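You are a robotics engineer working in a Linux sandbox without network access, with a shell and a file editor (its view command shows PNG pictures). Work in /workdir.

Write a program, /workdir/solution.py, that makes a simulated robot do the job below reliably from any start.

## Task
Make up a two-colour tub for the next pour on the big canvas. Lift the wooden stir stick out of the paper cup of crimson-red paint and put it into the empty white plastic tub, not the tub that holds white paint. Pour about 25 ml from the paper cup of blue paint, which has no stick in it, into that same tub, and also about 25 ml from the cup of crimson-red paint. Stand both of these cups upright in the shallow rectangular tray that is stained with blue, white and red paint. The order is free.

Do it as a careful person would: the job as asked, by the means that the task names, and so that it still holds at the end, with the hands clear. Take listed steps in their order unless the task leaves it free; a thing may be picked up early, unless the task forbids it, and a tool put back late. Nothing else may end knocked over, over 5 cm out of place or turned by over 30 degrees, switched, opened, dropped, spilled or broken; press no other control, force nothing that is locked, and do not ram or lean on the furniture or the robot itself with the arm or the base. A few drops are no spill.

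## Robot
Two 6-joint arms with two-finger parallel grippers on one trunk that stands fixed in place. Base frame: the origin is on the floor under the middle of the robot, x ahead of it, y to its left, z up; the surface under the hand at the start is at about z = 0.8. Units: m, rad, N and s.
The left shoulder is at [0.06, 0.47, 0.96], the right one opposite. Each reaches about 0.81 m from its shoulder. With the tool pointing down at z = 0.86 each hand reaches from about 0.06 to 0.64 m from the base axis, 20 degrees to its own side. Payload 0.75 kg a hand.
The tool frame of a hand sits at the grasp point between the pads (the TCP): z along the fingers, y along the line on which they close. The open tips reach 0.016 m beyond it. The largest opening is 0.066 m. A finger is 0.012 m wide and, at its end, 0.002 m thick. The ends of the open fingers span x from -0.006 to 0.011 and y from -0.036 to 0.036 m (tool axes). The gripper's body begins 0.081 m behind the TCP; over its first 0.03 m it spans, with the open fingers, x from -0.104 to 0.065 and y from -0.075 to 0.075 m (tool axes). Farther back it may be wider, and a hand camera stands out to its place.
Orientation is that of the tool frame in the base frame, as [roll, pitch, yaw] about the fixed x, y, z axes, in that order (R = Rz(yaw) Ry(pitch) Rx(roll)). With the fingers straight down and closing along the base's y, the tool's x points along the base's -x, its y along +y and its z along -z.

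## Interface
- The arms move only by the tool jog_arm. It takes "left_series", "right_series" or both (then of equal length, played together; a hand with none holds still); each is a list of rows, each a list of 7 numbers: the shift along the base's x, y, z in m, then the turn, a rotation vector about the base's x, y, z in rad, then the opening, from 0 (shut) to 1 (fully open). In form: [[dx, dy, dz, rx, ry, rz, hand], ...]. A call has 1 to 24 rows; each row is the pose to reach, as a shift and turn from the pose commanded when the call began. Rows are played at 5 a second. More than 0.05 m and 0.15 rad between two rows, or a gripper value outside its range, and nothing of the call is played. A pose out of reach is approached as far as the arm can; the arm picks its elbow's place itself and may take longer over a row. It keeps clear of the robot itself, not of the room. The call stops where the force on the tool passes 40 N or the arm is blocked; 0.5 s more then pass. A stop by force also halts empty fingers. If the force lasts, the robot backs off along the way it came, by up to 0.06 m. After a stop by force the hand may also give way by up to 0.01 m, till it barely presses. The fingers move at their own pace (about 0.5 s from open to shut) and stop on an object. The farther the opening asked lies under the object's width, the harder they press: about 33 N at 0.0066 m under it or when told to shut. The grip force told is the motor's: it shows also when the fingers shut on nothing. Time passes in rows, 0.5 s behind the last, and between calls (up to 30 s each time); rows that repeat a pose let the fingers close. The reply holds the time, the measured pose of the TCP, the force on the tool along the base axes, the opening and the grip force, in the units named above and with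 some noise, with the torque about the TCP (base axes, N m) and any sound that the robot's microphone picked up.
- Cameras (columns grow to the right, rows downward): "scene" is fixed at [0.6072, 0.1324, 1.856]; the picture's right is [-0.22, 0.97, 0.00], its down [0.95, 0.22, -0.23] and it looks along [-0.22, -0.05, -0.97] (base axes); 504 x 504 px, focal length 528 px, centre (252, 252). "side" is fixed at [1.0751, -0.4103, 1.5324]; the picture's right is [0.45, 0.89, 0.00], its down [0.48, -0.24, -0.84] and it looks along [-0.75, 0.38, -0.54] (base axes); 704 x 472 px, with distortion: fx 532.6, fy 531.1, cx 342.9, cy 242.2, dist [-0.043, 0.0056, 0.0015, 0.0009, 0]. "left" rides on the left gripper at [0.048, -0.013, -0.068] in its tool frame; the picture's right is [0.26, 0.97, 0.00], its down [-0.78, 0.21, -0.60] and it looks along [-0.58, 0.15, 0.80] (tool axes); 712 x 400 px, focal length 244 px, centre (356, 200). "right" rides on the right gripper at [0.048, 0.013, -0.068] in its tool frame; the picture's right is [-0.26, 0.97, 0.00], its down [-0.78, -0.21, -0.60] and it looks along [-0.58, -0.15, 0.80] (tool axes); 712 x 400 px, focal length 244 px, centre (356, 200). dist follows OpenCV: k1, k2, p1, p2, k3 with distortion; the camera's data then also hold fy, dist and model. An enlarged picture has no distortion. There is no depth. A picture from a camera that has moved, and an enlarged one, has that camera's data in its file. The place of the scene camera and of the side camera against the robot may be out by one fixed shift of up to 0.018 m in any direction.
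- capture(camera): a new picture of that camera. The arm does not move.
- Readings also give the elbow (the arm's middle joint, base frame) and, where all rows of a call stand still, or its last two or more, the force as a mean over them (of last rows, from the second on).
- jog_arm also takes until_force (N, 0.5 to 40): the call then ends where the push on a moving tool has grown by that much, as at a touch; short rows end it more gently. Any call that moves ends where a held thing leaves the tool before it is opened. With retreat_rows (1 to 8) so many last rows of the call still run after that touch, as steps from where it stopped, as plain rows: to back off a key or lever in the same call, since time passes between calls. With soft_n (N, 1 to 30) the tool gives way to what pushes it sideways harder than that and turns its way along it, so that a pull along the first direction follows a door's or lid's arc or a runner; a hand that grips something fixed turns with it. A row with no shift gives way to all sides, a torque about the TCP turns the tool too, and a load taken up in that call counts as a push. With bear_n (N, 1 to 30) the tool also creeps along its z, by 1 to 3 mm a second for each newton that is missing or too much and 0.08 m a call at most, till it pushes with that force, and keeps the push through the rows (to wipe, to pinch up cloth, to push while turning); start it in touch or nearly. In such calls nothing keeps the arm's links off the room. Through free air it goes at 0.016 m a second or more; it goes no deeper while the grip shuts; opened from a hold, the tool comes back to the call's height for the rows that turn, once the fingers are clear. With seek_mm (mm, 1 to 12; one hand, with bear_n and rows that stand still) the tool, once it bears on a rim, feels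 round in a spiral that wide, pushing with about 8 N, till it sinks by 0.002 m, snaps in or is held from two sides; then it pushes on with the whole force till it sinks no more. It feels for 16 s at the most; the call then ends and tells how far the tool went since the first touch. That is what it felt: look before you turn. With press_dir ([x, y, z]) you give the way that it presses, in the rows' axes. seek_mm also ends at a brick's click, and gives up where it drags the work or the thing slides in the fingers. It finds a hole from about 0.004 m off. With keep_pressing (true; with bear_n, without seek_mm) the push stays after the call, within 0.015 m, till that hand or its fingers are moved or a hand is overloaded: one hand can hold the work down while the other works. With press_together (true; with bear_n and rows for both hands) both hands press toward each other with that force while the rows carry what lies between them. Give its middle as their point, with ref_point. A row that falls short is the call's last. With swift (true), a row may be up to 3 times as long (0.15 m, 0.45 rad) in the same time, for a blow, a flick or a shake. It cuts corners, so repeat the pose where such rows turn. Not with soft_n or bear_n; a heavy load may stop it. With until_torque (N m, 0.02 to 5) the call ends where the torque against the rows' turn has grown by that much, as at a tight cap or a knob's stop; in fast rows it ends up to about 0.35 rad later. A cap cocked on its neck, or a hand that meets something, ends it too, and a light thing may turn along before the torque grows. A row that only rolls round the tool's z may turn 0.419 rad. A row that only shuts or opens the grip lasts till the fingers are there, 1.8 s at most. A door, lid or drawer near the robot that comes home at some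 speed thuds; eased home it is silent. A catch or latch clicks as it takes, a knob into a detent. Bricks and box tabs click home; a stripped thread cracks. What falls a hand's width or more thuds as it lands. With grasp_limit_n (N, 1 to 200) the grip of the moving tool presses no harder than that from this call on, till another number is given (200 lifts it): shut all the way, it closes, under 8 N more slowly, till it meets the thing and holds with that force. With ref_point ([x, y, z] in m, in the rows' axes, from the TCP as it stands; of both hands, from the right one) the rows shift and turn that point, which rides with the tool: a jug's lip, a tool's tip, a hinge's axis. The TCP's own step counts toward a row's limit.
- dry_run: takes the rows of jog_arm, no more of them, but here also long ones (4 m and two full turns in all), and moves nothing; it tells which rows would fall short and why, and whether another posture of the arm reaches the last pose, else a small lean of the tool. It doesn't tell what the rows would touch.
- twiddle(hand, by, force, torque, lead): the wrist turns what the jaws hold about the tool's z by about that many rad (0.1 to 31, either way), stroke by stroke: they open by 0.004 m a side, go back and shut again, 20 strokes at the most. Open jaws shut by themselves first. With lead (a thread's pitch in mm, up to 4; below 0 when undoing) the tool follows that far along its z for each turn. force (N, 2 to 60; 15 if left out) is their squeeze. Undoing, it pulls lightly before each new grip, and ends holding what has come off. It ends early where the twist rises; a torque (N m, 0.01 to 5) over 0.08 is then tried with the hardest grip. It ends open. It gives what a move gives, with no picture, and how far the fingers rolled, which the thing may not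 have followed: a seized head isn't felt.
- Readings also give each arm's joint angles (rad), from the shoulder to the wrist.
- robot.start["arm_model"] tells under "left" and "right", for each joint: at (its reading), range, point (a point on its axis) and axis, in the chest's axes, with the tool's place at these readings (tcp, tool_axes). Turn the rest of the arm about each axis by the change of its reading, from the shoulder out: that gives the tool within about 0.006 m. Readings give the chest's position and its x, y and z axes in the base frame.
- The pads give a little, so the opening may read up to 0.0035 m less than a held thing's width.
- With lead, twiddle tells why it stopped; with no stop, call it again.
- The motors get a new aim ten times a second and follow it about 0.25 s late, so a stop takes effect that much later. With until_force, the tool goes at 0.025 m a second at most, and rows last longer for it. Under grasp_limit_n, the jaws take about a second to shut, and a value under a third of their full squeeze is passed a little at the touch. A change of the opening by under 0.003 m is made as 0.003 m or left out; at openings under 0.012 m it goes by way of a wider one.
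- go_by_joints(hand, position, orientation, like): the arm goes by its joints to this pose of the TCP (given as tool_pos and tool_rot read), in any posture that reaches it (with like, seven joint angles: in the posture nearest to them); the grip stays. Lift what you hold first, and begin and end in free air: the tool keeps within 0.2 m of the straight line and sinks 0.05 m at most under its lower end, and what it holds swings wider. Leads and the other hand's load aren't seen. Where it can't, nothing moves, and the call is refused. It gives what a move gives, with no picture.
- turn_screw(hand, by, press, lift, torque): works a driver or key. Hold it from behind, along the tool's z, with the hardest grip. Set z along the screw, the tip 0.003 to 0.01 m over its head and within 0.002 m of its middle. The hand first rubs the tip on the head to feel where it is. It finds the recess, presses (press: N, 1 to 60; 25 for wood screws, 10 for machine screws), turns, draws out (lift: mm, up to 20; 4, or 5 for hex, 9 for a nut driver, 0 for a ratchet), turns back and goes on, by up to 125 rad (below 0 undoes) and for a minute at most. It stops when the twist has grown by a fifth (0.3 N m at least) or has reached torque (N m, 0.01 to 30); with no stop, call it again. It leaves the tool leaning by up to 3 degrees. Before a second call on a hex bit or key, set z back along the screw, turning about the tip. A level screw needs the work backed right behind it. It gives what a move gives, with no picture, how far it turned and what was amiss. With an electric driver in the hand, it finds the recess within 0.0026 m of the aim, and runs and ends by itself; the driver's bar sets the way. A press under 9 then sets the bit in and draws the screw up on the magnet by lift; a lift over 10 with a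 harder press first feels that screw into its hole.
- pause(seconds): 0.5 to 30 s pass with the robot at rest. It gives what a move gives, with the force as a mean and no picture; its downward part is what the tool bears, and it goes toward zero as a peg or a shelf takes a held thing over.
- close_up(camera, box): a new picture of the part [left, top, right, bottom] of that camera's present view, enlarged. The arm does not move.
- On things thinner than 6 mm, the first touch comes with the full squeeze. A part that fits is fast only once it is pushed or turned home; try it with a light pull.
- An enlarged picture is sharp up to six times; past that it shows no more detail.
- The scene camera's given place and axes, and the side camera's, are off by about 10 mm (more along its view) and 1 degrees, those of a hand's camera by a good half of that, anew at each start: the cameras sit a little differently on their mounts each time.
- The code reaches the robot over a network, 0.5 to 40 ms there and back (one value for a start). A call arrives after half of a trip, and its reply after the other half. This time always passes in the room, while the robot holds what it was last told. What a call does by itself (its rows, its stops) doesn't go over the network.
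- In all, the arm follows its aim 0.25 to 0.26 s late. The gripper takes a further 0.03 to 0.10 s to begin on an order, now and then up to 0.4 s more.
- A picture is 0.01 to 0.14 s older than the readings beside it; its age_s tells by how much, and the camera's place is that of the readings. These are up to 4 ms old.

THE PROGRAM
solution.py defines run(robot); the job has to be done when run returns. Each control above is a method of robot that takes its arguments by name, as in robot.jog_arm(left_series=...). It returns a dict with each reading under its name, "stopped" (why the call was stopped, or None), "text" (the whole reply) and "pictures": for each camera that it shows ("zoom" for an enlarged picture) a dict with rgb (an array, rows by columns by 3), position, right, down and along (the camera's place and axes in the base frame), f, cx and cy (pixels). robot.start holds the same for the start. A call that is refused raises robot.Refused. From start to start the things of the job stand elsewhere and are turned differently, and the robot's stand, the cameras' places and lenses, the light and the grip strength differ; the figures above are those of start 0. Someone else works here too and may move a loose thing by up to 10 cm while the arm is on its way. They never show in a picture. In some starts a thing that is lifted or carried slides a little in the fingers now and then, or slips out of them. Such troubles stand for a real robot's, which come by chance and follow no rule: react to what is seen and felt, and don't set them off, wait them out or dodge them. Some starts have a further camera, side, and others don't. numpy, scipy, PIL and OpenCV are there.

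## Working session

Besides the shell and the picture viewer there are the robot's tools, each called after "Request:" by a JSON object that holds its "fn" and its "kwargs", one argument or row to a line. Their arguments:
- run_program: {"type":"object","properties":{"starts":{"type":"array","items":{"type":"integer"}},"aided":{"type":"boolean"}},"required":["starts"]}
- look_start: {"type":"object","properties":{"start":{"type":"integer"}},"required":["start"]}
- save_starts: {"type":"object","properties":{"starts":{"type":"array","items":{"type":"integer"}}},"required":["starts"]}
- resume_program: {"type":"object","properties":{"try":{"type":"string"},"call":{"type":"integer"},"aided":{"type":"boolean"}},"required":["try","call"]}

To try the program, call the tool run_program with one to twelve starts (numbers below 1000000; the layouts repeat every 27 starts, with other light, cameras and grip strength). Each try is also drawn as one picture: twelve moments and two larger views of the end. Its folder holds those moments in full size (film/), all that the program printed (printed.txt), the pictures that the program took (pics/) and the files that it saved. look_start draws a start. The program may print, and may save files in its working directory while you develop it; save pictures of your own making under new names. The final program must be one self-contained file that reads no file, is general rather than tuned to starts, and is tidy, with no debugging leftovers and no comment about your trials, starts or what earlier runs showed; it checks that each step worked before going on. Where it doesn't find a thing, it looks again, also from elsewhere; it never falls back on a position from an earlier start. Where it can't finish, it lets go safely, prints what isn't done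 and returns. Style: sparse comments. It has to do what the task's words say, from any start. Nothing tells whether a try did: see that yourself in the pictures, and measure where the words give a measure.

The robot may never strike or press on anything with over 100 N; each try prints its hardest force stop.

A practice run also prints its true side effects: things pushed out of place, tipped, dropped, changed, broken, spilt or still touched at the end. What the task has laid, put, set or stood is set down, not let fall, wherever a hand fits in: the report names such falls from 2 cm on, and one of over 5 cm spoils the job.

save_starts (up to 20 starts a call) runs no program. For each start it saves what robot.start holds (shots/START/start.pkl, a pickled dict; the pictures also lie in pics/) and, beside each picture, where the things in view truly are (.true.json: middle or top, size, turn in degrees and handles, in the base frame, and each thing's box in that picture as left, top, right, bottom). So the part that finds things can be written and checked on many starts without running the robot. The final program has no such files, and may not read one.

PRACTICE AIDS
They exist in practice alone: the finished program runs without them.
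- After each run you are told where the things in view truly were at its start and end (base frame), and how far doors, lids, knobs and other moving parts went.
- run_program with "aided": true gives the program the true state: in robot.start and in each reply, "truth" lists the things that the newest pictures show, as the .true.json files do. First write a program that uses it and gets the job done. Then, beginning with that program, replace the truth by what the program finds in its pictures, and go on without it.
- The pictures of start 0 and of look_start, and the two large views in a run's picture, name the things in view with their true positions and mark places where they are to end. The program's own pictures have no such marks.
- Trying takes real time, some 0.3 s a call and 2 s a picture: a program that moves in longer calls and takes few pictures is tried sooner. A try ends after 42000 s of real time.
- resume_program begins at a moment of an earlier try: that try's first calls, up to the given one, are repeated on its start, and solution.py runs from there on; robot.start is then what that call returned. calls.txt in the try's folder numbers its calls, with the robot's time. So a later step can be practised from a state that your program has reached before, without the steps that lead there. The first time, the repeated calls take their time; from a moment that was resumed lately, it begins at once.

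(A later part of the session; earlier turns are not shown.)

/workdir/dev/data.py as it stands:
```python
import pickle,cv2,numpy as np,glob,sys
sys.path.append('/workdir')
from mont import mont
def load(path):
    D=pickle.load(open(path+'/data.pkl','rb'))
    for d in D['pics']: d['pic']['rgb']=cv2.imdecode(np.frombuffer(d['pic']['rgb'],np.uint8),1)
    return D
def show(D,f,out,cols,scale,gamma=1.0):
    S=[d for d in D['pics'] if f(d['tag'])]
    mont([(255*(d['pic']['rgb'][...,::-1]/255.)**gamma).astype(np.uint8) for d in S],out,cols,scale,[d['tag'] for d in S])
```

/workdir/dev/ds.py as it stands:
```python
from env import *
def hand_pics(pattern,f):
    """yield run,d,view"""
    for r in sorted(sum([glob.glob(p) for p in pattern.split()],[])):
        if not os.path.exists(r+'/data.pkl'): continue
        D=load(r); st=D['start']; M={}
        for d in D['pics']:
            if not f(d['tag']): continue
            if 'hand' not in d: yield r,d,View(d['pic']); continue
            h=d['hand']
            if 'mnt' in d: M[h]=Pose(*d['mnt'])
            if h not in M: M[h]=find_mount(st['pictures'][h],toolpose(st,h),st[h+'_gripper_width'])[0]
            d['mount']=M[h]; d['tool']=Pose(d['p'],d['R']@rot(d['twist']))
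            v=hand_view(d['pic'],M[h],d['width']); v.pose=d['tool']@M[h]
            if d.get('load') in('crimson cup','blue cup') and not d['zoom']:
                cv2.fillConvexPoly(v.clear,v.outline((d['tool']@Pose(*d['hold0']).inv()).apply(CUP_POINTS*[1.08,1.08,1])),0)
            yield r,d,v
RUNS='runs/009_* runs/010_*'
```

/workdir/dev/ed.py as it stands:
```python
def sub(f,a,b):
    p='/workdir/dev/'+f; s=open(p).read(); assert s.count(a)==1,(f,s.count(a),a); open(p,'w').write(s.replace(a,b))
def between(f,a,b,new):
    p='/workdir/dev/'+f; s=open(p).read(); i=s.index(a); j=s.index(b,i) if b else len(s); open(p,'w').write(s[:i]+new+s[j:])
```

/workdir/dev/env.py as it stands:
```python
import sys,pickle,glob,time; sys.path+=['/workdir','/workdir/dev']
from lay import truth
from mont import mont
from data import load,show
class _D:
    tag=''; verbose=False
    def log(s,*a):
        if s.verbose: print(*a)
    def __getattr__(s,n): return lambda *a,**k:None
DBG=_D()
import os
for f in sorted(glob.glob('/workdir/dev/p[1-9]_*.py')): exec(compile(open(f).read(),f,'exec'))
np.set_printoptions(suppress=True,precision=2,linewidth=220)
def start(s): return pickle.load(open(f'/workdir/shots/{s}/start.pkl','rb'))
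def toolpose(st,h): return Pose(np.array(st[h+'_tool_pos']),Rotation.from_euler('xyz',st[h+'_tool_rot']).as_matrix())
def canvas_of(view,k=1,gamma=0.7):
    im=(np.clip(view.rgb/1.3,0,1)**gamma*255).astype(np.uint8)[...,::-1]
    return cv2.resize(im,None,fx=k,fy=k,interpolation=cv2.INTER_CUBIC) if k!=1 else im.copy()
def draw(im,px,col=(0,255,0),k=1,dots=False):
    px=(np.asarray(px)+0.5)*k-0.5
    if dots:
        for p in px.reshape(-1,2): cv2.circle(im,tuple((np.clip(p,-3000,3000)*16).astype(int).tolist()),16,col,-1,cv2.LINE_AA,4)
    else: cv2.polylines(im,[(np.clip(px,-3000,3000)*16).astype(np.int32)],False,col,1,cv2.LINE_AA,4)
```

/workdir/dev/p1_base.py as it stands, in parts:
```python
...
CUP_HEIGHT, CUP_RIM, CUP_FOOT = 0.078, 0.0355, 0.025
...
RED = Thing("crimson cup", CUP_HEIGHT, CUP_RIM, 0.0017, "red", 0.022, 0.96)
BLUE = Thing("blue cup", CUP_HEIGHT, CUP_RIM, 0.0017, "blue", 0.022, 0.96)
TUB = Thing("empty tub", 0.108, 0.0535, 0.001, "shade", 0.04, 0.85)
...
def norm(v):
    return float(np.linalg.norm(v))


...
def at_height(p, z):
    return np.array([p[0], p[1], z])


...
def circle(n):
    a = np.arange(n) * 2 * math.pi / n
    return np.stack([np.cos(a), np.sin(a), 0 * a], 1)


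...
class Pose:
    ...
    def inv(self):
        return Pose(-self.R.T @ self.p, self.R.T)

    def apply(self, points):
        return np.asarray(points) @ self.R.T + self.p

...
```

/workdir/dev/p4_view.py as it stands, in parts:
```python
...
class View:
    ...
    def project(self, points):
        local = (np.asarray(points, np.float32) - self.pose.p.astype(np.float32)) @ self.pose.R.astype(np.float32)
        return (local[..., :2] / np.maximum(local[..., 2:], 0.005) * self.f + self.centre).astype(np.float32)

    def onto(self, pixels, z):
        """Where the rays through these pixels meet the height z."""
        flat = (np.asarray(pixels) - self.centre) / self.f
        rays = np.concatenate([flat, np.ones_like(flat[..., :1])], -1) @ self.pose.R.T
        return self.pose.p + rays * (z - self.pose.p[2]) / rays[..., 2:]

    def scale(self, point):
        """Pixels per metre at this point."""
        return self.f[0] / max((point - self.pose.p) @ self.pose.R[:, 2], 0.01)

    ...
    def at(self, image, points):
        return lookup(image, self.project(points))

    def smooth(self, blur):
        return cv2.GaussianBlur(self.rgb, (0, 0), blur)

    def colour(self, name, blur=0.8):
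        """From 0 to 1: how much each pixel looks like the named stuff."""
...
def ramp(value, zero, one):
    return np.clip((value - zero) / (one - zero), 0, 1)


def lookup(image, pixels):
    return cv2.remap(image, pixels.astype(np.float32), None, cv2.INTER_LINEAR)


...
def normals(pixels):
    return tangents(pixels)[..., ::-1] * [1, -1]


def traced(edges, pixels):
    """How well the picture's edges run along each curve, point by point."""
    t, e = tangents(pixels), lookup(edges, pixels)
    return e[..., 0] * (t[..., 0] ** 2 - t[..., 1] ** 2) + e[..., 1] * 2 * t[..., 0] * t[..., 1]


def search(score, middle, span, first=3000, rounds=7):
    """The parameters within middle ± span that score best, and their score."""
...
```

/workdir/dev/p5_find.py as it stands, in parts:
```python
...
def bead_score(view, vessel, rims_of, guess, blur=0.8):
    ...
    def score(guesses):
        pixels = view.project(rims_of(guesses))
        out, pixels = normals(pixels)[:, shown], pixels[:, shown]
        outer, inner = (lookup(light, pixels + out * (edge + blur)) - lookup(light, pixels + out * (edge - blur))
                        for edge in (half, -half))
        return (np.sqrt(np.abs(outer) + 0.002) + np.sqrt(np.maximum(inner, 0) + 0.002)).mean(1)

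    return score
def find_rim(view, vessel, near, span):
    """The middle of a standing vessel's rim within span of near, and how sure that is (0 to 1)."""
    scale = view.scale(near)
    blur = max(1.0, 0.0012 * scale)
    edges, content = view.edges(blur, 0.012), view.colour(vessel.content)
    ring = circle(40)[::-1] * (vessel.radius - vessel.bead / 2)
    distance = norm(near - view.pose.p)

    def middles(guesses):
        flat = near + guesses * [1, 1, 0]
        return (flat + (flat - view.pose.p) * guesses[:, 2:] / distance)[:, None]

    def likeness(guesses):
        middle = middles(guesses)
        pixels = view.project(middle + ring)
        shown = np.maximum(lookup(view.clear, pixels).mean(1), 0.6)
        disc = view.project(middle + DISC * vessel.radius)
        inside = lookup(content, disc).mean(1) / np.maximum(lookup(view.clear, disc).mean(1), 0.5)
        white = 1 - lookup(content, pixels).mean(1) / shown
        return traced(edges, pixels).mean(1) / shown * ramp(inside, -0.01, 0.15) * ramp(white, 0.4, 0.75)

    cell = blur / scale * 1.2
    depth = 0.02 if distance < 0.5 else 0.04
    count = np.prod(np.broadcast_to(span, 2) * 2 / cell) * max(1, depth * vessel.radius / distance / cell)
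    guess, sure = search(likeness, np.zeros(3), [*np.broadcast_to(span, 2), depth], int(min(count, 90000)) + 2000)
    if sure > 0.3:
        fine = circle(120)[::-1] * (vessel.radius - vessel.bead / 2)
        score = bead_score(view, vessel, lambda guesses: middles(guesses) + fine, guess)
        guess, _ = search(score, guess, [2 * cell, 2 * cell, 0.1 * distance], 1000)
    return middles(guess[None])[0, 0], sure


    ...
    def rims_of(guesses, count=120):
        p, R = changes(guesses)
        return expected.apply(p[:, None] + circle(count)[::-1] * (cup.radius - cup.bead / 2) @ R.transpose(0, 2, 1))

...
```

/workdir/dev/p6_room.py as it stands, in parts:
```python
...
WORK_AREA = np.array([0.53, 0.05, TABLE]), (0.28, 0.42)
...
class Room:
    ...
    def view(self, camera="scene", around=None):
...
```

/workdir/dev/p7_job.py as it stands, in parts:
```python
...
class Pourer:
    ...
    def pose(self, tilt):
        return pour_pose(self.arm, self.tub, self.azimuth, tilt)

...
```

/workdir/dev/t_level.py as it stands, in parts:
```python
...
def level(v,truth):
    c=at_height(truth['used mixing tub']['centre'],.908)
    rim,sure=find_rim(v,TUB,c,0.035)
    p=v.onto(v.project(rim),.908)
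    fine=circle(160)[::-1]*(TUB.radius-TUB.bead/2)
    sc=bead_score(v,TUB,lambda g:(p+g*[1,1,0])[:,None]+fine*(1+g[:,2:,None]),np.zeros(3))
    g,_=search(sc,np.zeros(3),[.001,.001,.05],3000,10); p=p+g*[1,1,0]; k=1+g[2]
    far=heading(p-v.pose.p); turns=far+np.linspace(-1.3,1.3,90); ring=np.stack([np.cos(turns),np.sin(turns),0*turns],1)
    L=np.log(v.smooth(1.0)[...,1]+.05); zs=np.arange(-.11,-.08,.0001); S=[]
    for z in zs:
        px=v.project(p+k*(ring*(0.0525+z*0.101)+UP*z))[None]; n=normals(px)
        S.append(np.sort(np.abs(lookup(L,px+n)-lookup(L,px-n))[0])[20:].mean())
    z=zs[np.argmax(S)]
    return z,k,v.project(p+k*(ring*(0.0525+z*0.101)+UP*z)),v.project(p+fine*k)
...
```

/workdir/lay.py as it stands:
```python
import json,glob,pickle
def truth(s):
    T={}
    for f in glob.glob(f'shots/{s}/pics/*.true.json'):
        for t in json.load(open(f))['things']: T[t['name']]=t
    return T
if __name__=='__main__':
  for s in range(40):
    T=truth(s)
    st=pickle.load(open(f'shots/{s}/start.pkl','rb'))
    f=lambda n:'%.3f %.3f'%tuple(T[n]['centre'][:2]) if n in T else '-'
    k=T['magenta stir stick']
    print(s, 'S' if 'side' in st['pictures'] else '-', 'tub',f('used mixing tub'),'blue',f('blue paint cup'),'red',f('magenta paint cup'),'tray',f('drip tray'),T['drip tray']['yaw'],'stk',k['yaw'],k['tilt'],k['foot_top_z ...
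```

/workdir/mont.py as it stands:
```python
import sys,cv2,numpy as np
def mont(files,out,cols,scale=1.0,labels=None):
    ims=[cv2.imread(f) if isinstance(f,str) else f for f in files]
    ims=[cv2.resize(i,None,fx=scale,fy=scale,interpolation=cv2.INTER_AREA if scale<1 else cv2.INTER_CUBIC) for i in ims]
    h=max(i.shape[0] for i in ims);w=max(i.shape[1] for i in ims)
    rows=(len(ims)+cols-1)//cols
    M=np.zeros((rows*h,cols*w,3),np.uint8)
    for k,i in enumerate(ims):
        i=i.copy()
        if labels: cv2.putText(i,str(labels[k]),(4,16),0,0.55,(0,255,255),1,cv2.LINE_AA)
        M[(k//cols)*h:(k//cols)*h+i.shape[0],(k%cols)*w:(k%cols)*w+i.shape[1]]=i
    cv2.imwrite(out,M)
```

View /workdir/m1.png

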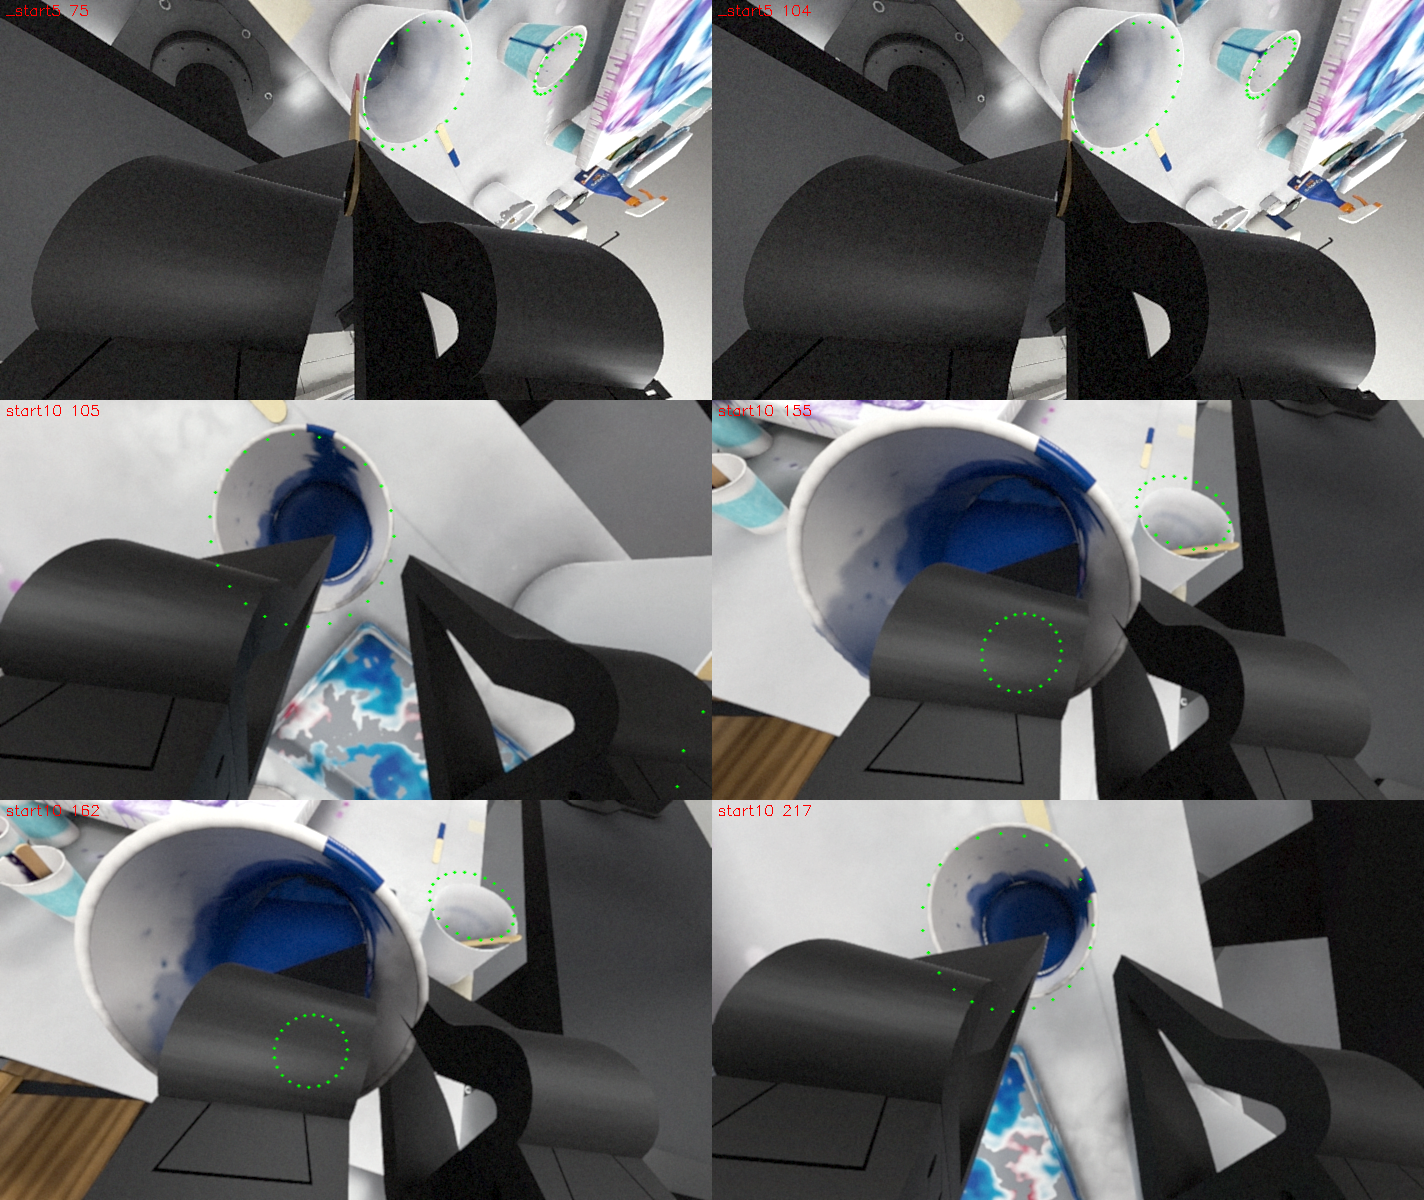

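```bash
cd /workdir && cat > dev/a.py <<'E'
from ds import *
ims=[]
for run in ('runs/013_start5','runs/013_start10','runs/013_start0','runs/013_start12'):
  P=[(d,v) for r,d,v in hand_pics(run,lambda t:'scene' in t) if not d['zoom']]
  for d,v in (P[0],P[2],P[-1]):
    p,s=find_rim(v,TUB,at_height(WORK_AREA[0],.908),WORK_AREA[1])
    c=at_height(d['truth']['used mixing tub']['centre'],.908)
    im=canvas_of(v,4); draw(im,v.project(p+circle(24)*TUB.radius),k=4,dots=True)
    x,y=(v.project(c)*4).astype(int); im=im[max(0,y-170):y+170,x-170:x+170].copy()
    cv2.putText(im,'%s %.0f %.2f %s'%(run[-7:],d['t'],s,((v.onto(v.project(p),.908)-c)*1000).round()[:2]),(5,15),0,.5,(0,0,255),1); ims.append(im)
mont(ims,'m1.png',3,1)
E
python dev/a.py
```

```text
(no output)
```

View /workdir/m1.png

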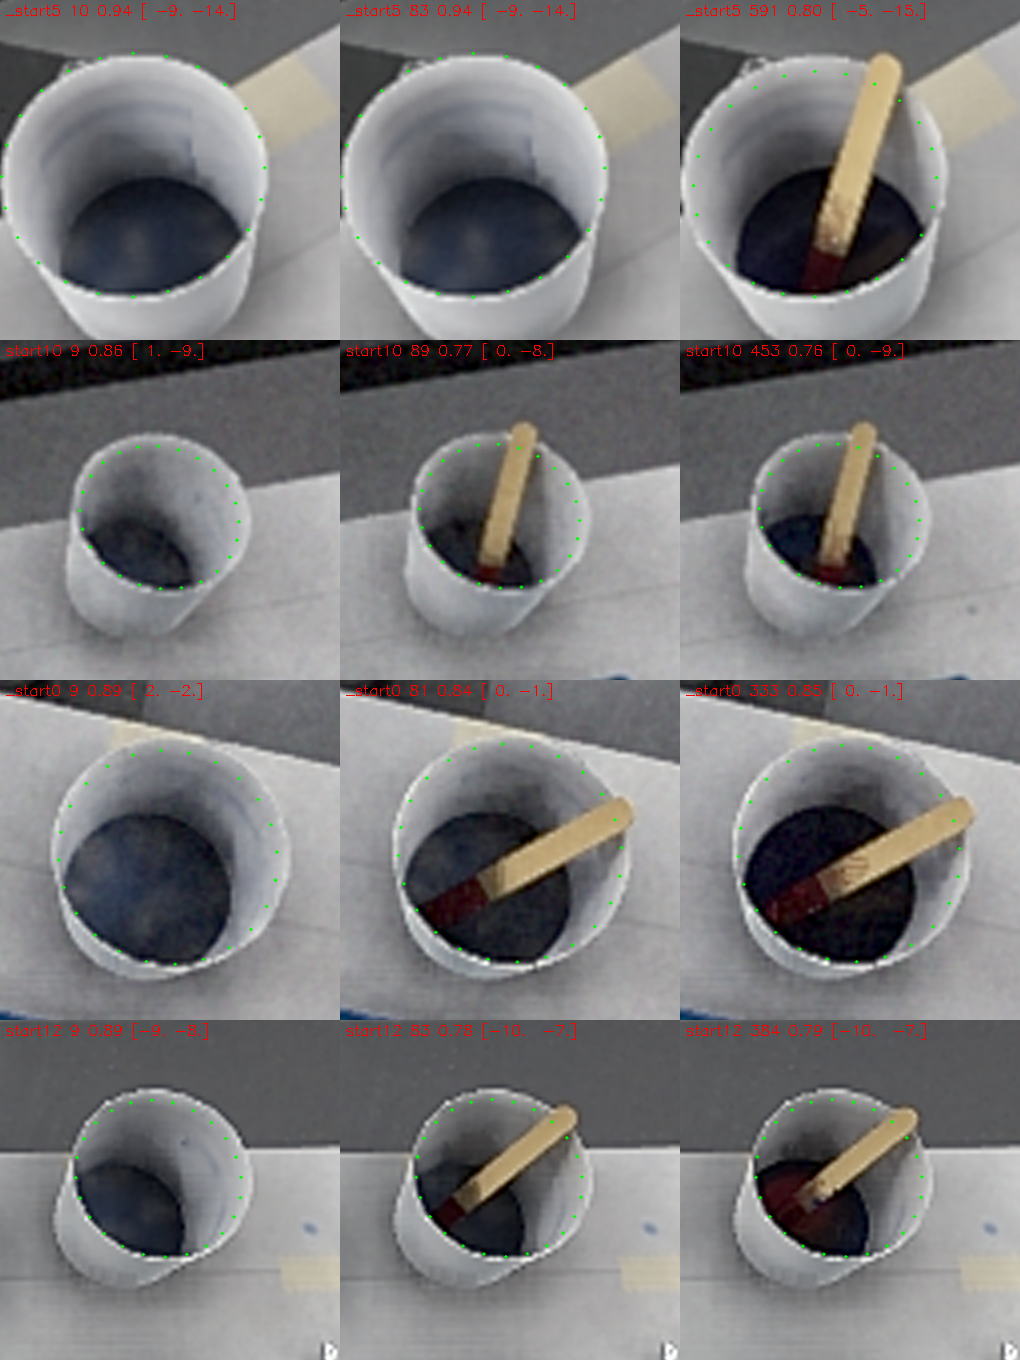

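```bash
cd /workdir && cat > dev/a.py <<'E'
from ds import *
ims=[]
for r,d,v in hand_pics('runs/013_start10',lambda t:t in('high','near','shut')):
    if not 95<d['t']<225: continue
    c=at_height(d['truth']['blue paint cup']['centre'],.878)
    if d['tag']=='shut':
        im=canvas_of(v); v.pose=d['mount']; draw(im,v.project(Pose(*d['hold']).inv().apply(circle(40)*(CUP_RIM-.00085))),dots=True); ims.append(cv2.resize(im,None,fx=450/max(im.shape),fy=450/max(im.shape))); continue
    p,s=find_rim(v,BLUE,c,0.03); print(d['t'],p*1000,s)
    im=canvas_of(v,2); draw(im,v.project(p+circle(40)*(CUP_RIM-.00085)),k=2,dots=True)
    x,y=(v.project(p)*2).astype(int); ims.append(im[max(0,y-225):y+225,x-225:x+225].copy())
mont(ims,'m1.png',4,1)
E
python dev/a.py
```

```text
97.6 [426.27  -7.84 867.47] 0.9355219602584839
102.7 [422.22  -7.31 874.32] 0.9158468246459961
104.8 [419.89 -15.91 857.79] 0.8874115347862244
208.6 [415.54 -24.55 867.18] 0.9270663857460022
212.7 [410.75 -22.25 876.87] 0.9157094955444336
214.1 [410.57 -22.11 877.69] 0.9461590647697449
217.2 [410.64 -21.98 876.95] 0.9106304049491882
```

View /workdir/m1.png

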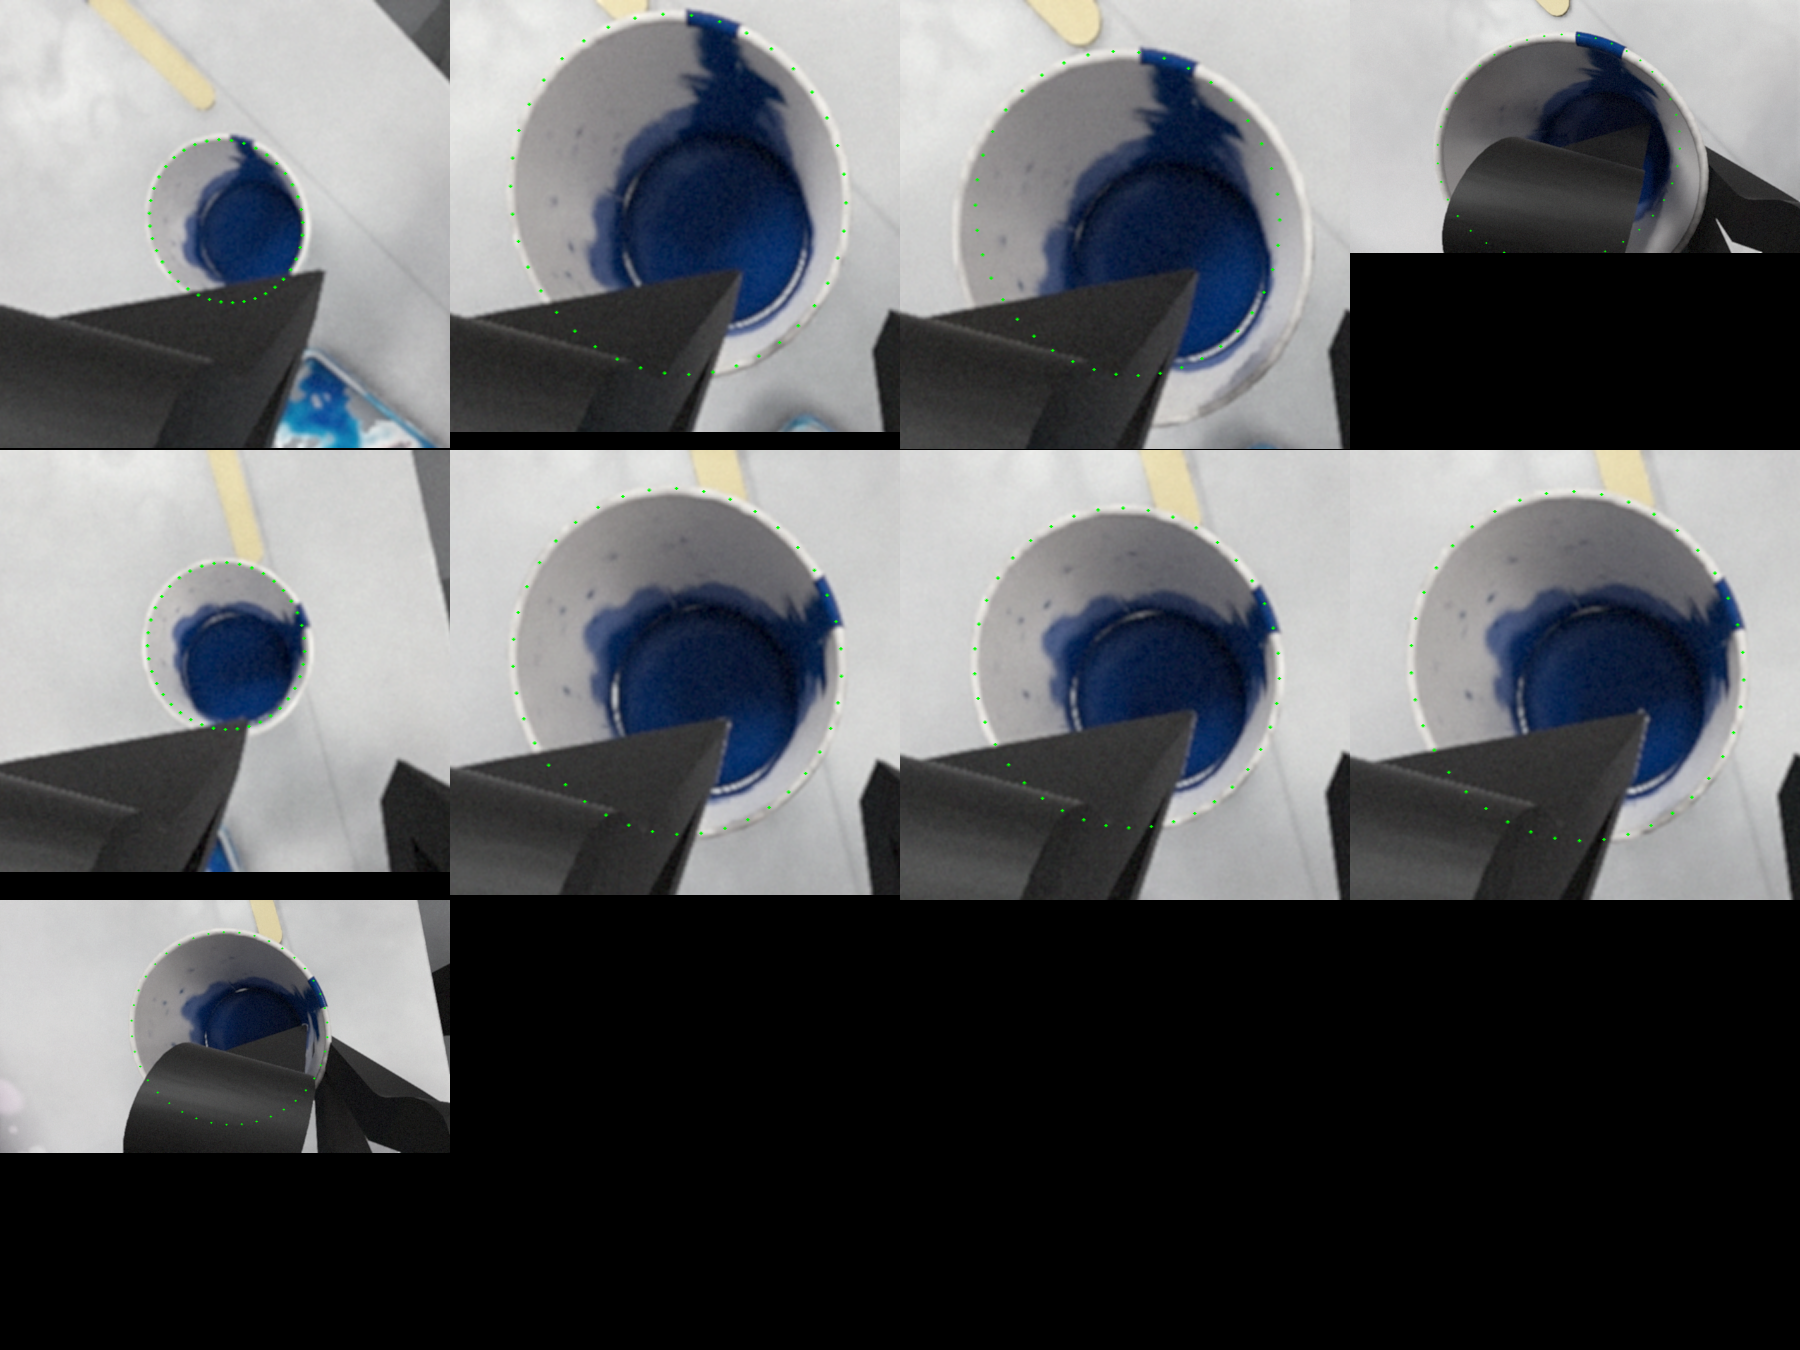

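```bash
cd /workdir && cat > dev/a.py <<'E'
from ds import *
import env
S=[]
for r,d,v in hand_pics('runs/011_* runs/012_* runs/013_*',lambda t:t in('high','near')):
    best_=None
    for n,th in (('blue paint cup',BLUE),('magenta paint cup',RED)):
        c=at_height(d['truth'][n]['centre'],.878); k=norm(c-d['p'])
        if best_ is None or k<best_[0]: best_=(k,c,th)
    S.append((r[-7:],d['t'],d['tag'],v,best_[1],best_[2]))
print(len(S))
def variant(cap,mode):
    def bead_score(view, vessel, rims_of, guess, blur=0.8):
        light = np.sqrt(view.smooth(blur).mean(2))
        paint=view.colour(vessel.content,blur)
        rim = rims_of(guess[None])[0]
        shown = view.at(view.clear, rim[None])[0] > 0.9
        half = np.array([view.scale(point) for point in rim[shown]])[:, None] * vessel.bead / 2
        def score(guesses):
            pixels = view.project(rims_of(guesses))
            out, pixels = normals(pixels)[:, shown], pixels[:, shown]
            outer, inner = (lookup(light, pixels + out * (edge + blur)) - lookup(light, pixels + out * (edge - blur)) for edge in (half, -half))
            if mode==0: return (np.sqrt(np.minimum(np.abs(outer),cap) + 0.002) + np.sqrt(np.clip(inner, 0,cap) + 0.002)).mean(1)
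            if mode==1:
                outer=np.where(outer>0,outer*0.5,-outer)
                return (np.sqrt(np.minimum(outer,cap) + 0.002) + np.sqrt(np.clip(inner, 0,cap) + 0.002)).mean(1)
            if mode==2:
                w=1-0.8*lookup(paint,pixels-out*(half+3))
                return ((np.sqrt(np.abs(outer) + 0.002) + np.sqrt(np.maximum(inner, 0) + 0.002))*w).mean(1)
        return score
    return bead_score
R={}
for key in ((9,0),(.06,0),(.06,1),(9,2)):
    env.bead_score=variant(*key)
    R[key]=np.array([(env.find_rim(v,th,c,0.03)[0]-c)*1000 for _,_,_,v,c,th in S])
for tag in('high','near'):
    m=np.array([s[2]==tag for s in S])
    for k,x in R.items(): print(tag,k,np.percentile(x[m,2],[0,5,25,50,75,95,100]).round(1))
X=np.array(list(R.values()))
for i,s in enumerate(S):
    if np.ptp(X[:,i,2])>4: print(s[:3],s[5].name,X[:,i,2].round(0))
E
time python dev/a.py
```

```text
134
high (9, 0) [-20.2 -11.2  -3.    3.7   6.2   7.    9.1]
high (0.06, 0) [-18.1 -10.4  -1.2   3.9   5.6   7.    8.5]
high (0.06, 1) [-18.3 -10.5  -0.7   3.8   5.7   7.1   8.6]
high (9, 2) [-14.7  -5.6   0.    4.4   6.9   8.3  12.8]
near (9, 0) [-20.2 -14.3  -3.    0.7   3.7   5.    7.2]
near (0.06, 0) [-19.5 -13.5  -2.6   0.5   3.7   5.3   7.1]
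near (0.06, 1) [-20.  -12.3  -2.4   0.7   3.6   5.2   7.1]
near (9, 2) [-22.2  -6.9  -2.2   1.    3.8   6.4   8.8]
('start26', 42.7, 'high') crimson cup [-20. -18. -18.  -9.]
('start26', 49.2, 'near') crimson cup [-20. -15. -16.  -7.]
('start26', 57.9, 'near') crimson cup [-14. -14. -12.  -7.]
('start26', 105.3, 'high') blue cup [ -9. -12.  -9.  -8.]
('_start3', 87.1, 'near') crimson cup [-9. -9. -9. -4.]
('_start3', 131.3, 'high') blue cup [-11.  -3.  -3.  -4.]
('_start0', 45.9, 'near') crimson cup [5. 5. 5. 9.]
('start10', 34.5, 'high') crimson cup [0. 5. 5. 7.]
('start10', 50.1, 'near') crimson cup [3. 6. 7. 8.]
('start10', 97.6, 'high') blue cup [-11.  -8.  -9.  -2.]
('start10', 104.8, 'near') blue cup [-20. -19. -17. -16.]
('start10', 208.6, 'high') blue cup [-11.  -7.   3.  -1.]
('start12', 91.9, 'high') blue cup [-12.  -9. -12.  -3.]
('start12', 100.6, 'near') blue cup [-7. -4. -2. -2.]
('start12', 101.8, 'near') blue cup [-9. -2. -2. -2.]
('start12', 130.3, 'high') blue cup [-11.  -8.   2.  -2.]
('start12', 136.2, 'near') blue cup [-6. -2. -2. -2.]
('start13', 32.8, 'high') crimson cup [-0.  4.  4.  6.]
('start13', 42.9, 'near') crimson cup [0. 3. 3. 5.]
('start13', 90.8, 'high') blue cup [-2.  5.  5.  5.]
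('_start5', 258.4, 'high') blue cup [ 7.  5.  6. 13.]
('_start8', 39.3, 'high') crimson cup [-3. -5. -6. -1.]
('_start8', 108.1, 'high') blue cup [-8. -8. -3. -1.]
('_start9', 92.2, 'high') blue cup [-5. -1. -1.  1.]
real	2m7.962s
user	2m9.905s
sys	0m2.631s
```

```bash
cd /workdir && cat > dev/a.py <<'E'
from ed import *
sub('p5_find.py','''    light = np.sqrt(view.smooth(blur).mean(2))
''','''    light, content = np.sqrt(view.smooth(blur).mean(2)), view.colour(vessel.content, blur)
''')
sub('p5_find.py','''        return (np.sqrt(np.abs(outer) + 0.002) + np.sqrt(np.maximum(inner, 0) + 0.002)).mean(1)
''','''        bare = 1 - 0.5 * lookup(content, pixels - out * (half + 3))
        return ((np.sqrt(np.abs(outer) + 0.002) + np.sqrt(np.maximum(inner, 0) + 0.002)) * bare).mean(1)
''')
sub('p5_find.py','''        white = 1 - lookup(content, pixels).mean(1) / shown
        return traced(edges, pixels).mean(1) / shown * ramp(inside, -0.01, 0.15) * ramp(white, 0.4, 0.75)
''','''        white = 1 - lookup(content, pixels).mean(1) / shown
        return (traced(edges, pixels).mean(1) / shown * ramp(inside + known, -0.01, 0.15) * ramp(white, 0.4, 0.75)
                - 0.06 * (guesses[:, 2] / depth) ** 2)
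''')
sub('p5_find.py','''    distance = norm(near - view.pose.p)

    def middles''','''    distance = norm(near - view.pose.p)
    cell, depth = blur / scale * 1.2, 0.005 + 0.035 * distance
    # From aside the tub's floor does not show; no other tub can stand so near its place.
    known = vessel is TUB and np.max(span) < 0.04

    def middles''')
sub('p5_find.py','''    cell = blur / scale * 1.2
    depth = 0.02 if distance < 0.5 else 0.04
    count''','''    count''')
sub('p5_find.py','''        guess, _ = search(score, guess, [2 * cell, 2 * cell, 0.1 * distance], 1000)''','''        guess, _ = search(lambda guesses: score(guesses) - 0.01 * (guesses[:, 2] / depth) ** 2,
                          guess, [2 * cell, 2 * cell, depth], 1500)''')
E
python dev/a.py; cat > dev/a.py <<'E'
from ds import *
S=[]
for r,d,v in hand_pics('runs/011_* runs/012_* runs/013_*',lambda t:t in('high','near')):
    best_=None
    for n,th in (('blue paint cup',BLUE),('magenta paint cup',RED)):
        c=at_height(d['truth'][n]['centre'],.878); k=norm(c-d['p'])
        if best_ is None or k<best_[0]: best_=(k,c,th)
    p,s=find_rim(v,best_[2],best_[1],0.03)
    S.append((r[-7:],d['t'],d['tag'],v,(p-best_[1])*1000,p,s))
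for tag in('high','near'):
    x=np.array([[*s[4],s[6]] for s in S if s[2]==tag]); print(tag,np.percentile(x[:,2],[0,5,25,50,75,95,100]).round(1),np.sort(x[:,3])[:6])
S.sort(key=lambda s:-abs(s[4][2]-1.5)); ims=[]
for n,t,tag,v,e,p,s in S[:12]:
    k=300/(v.scale(p)*.085); im=canvas_of(v,k); draw(im,v.project(p+circle(40)*(CUP_RIM-.00085)),k=k,dots=True)
    x,y=(v.project(p)*k).astype(int); im=im[max(0,y-160):y+160,max(0,x-160):x+160].copy(); cv2.putText(im,'%s %.0f %s %.0f %.2f'%(n,t,tag,e[2],s),(5,15),0,.5,(0,0,255),1); ims.append(im)
mont(ims,'m1.png',4,1)
E
python dev/a.py
```

```text
high [-14.2  -9.   -0.4   4.1   6.5   7.5   9.4] [0.84 0.85 0.85 0.88 0.88 0.89]
near [-12.4  -7.   -2.3   0.8   3.7   5.7   7.3] [0.76 0.76 0.83 0.84 0.85 0.85]
```

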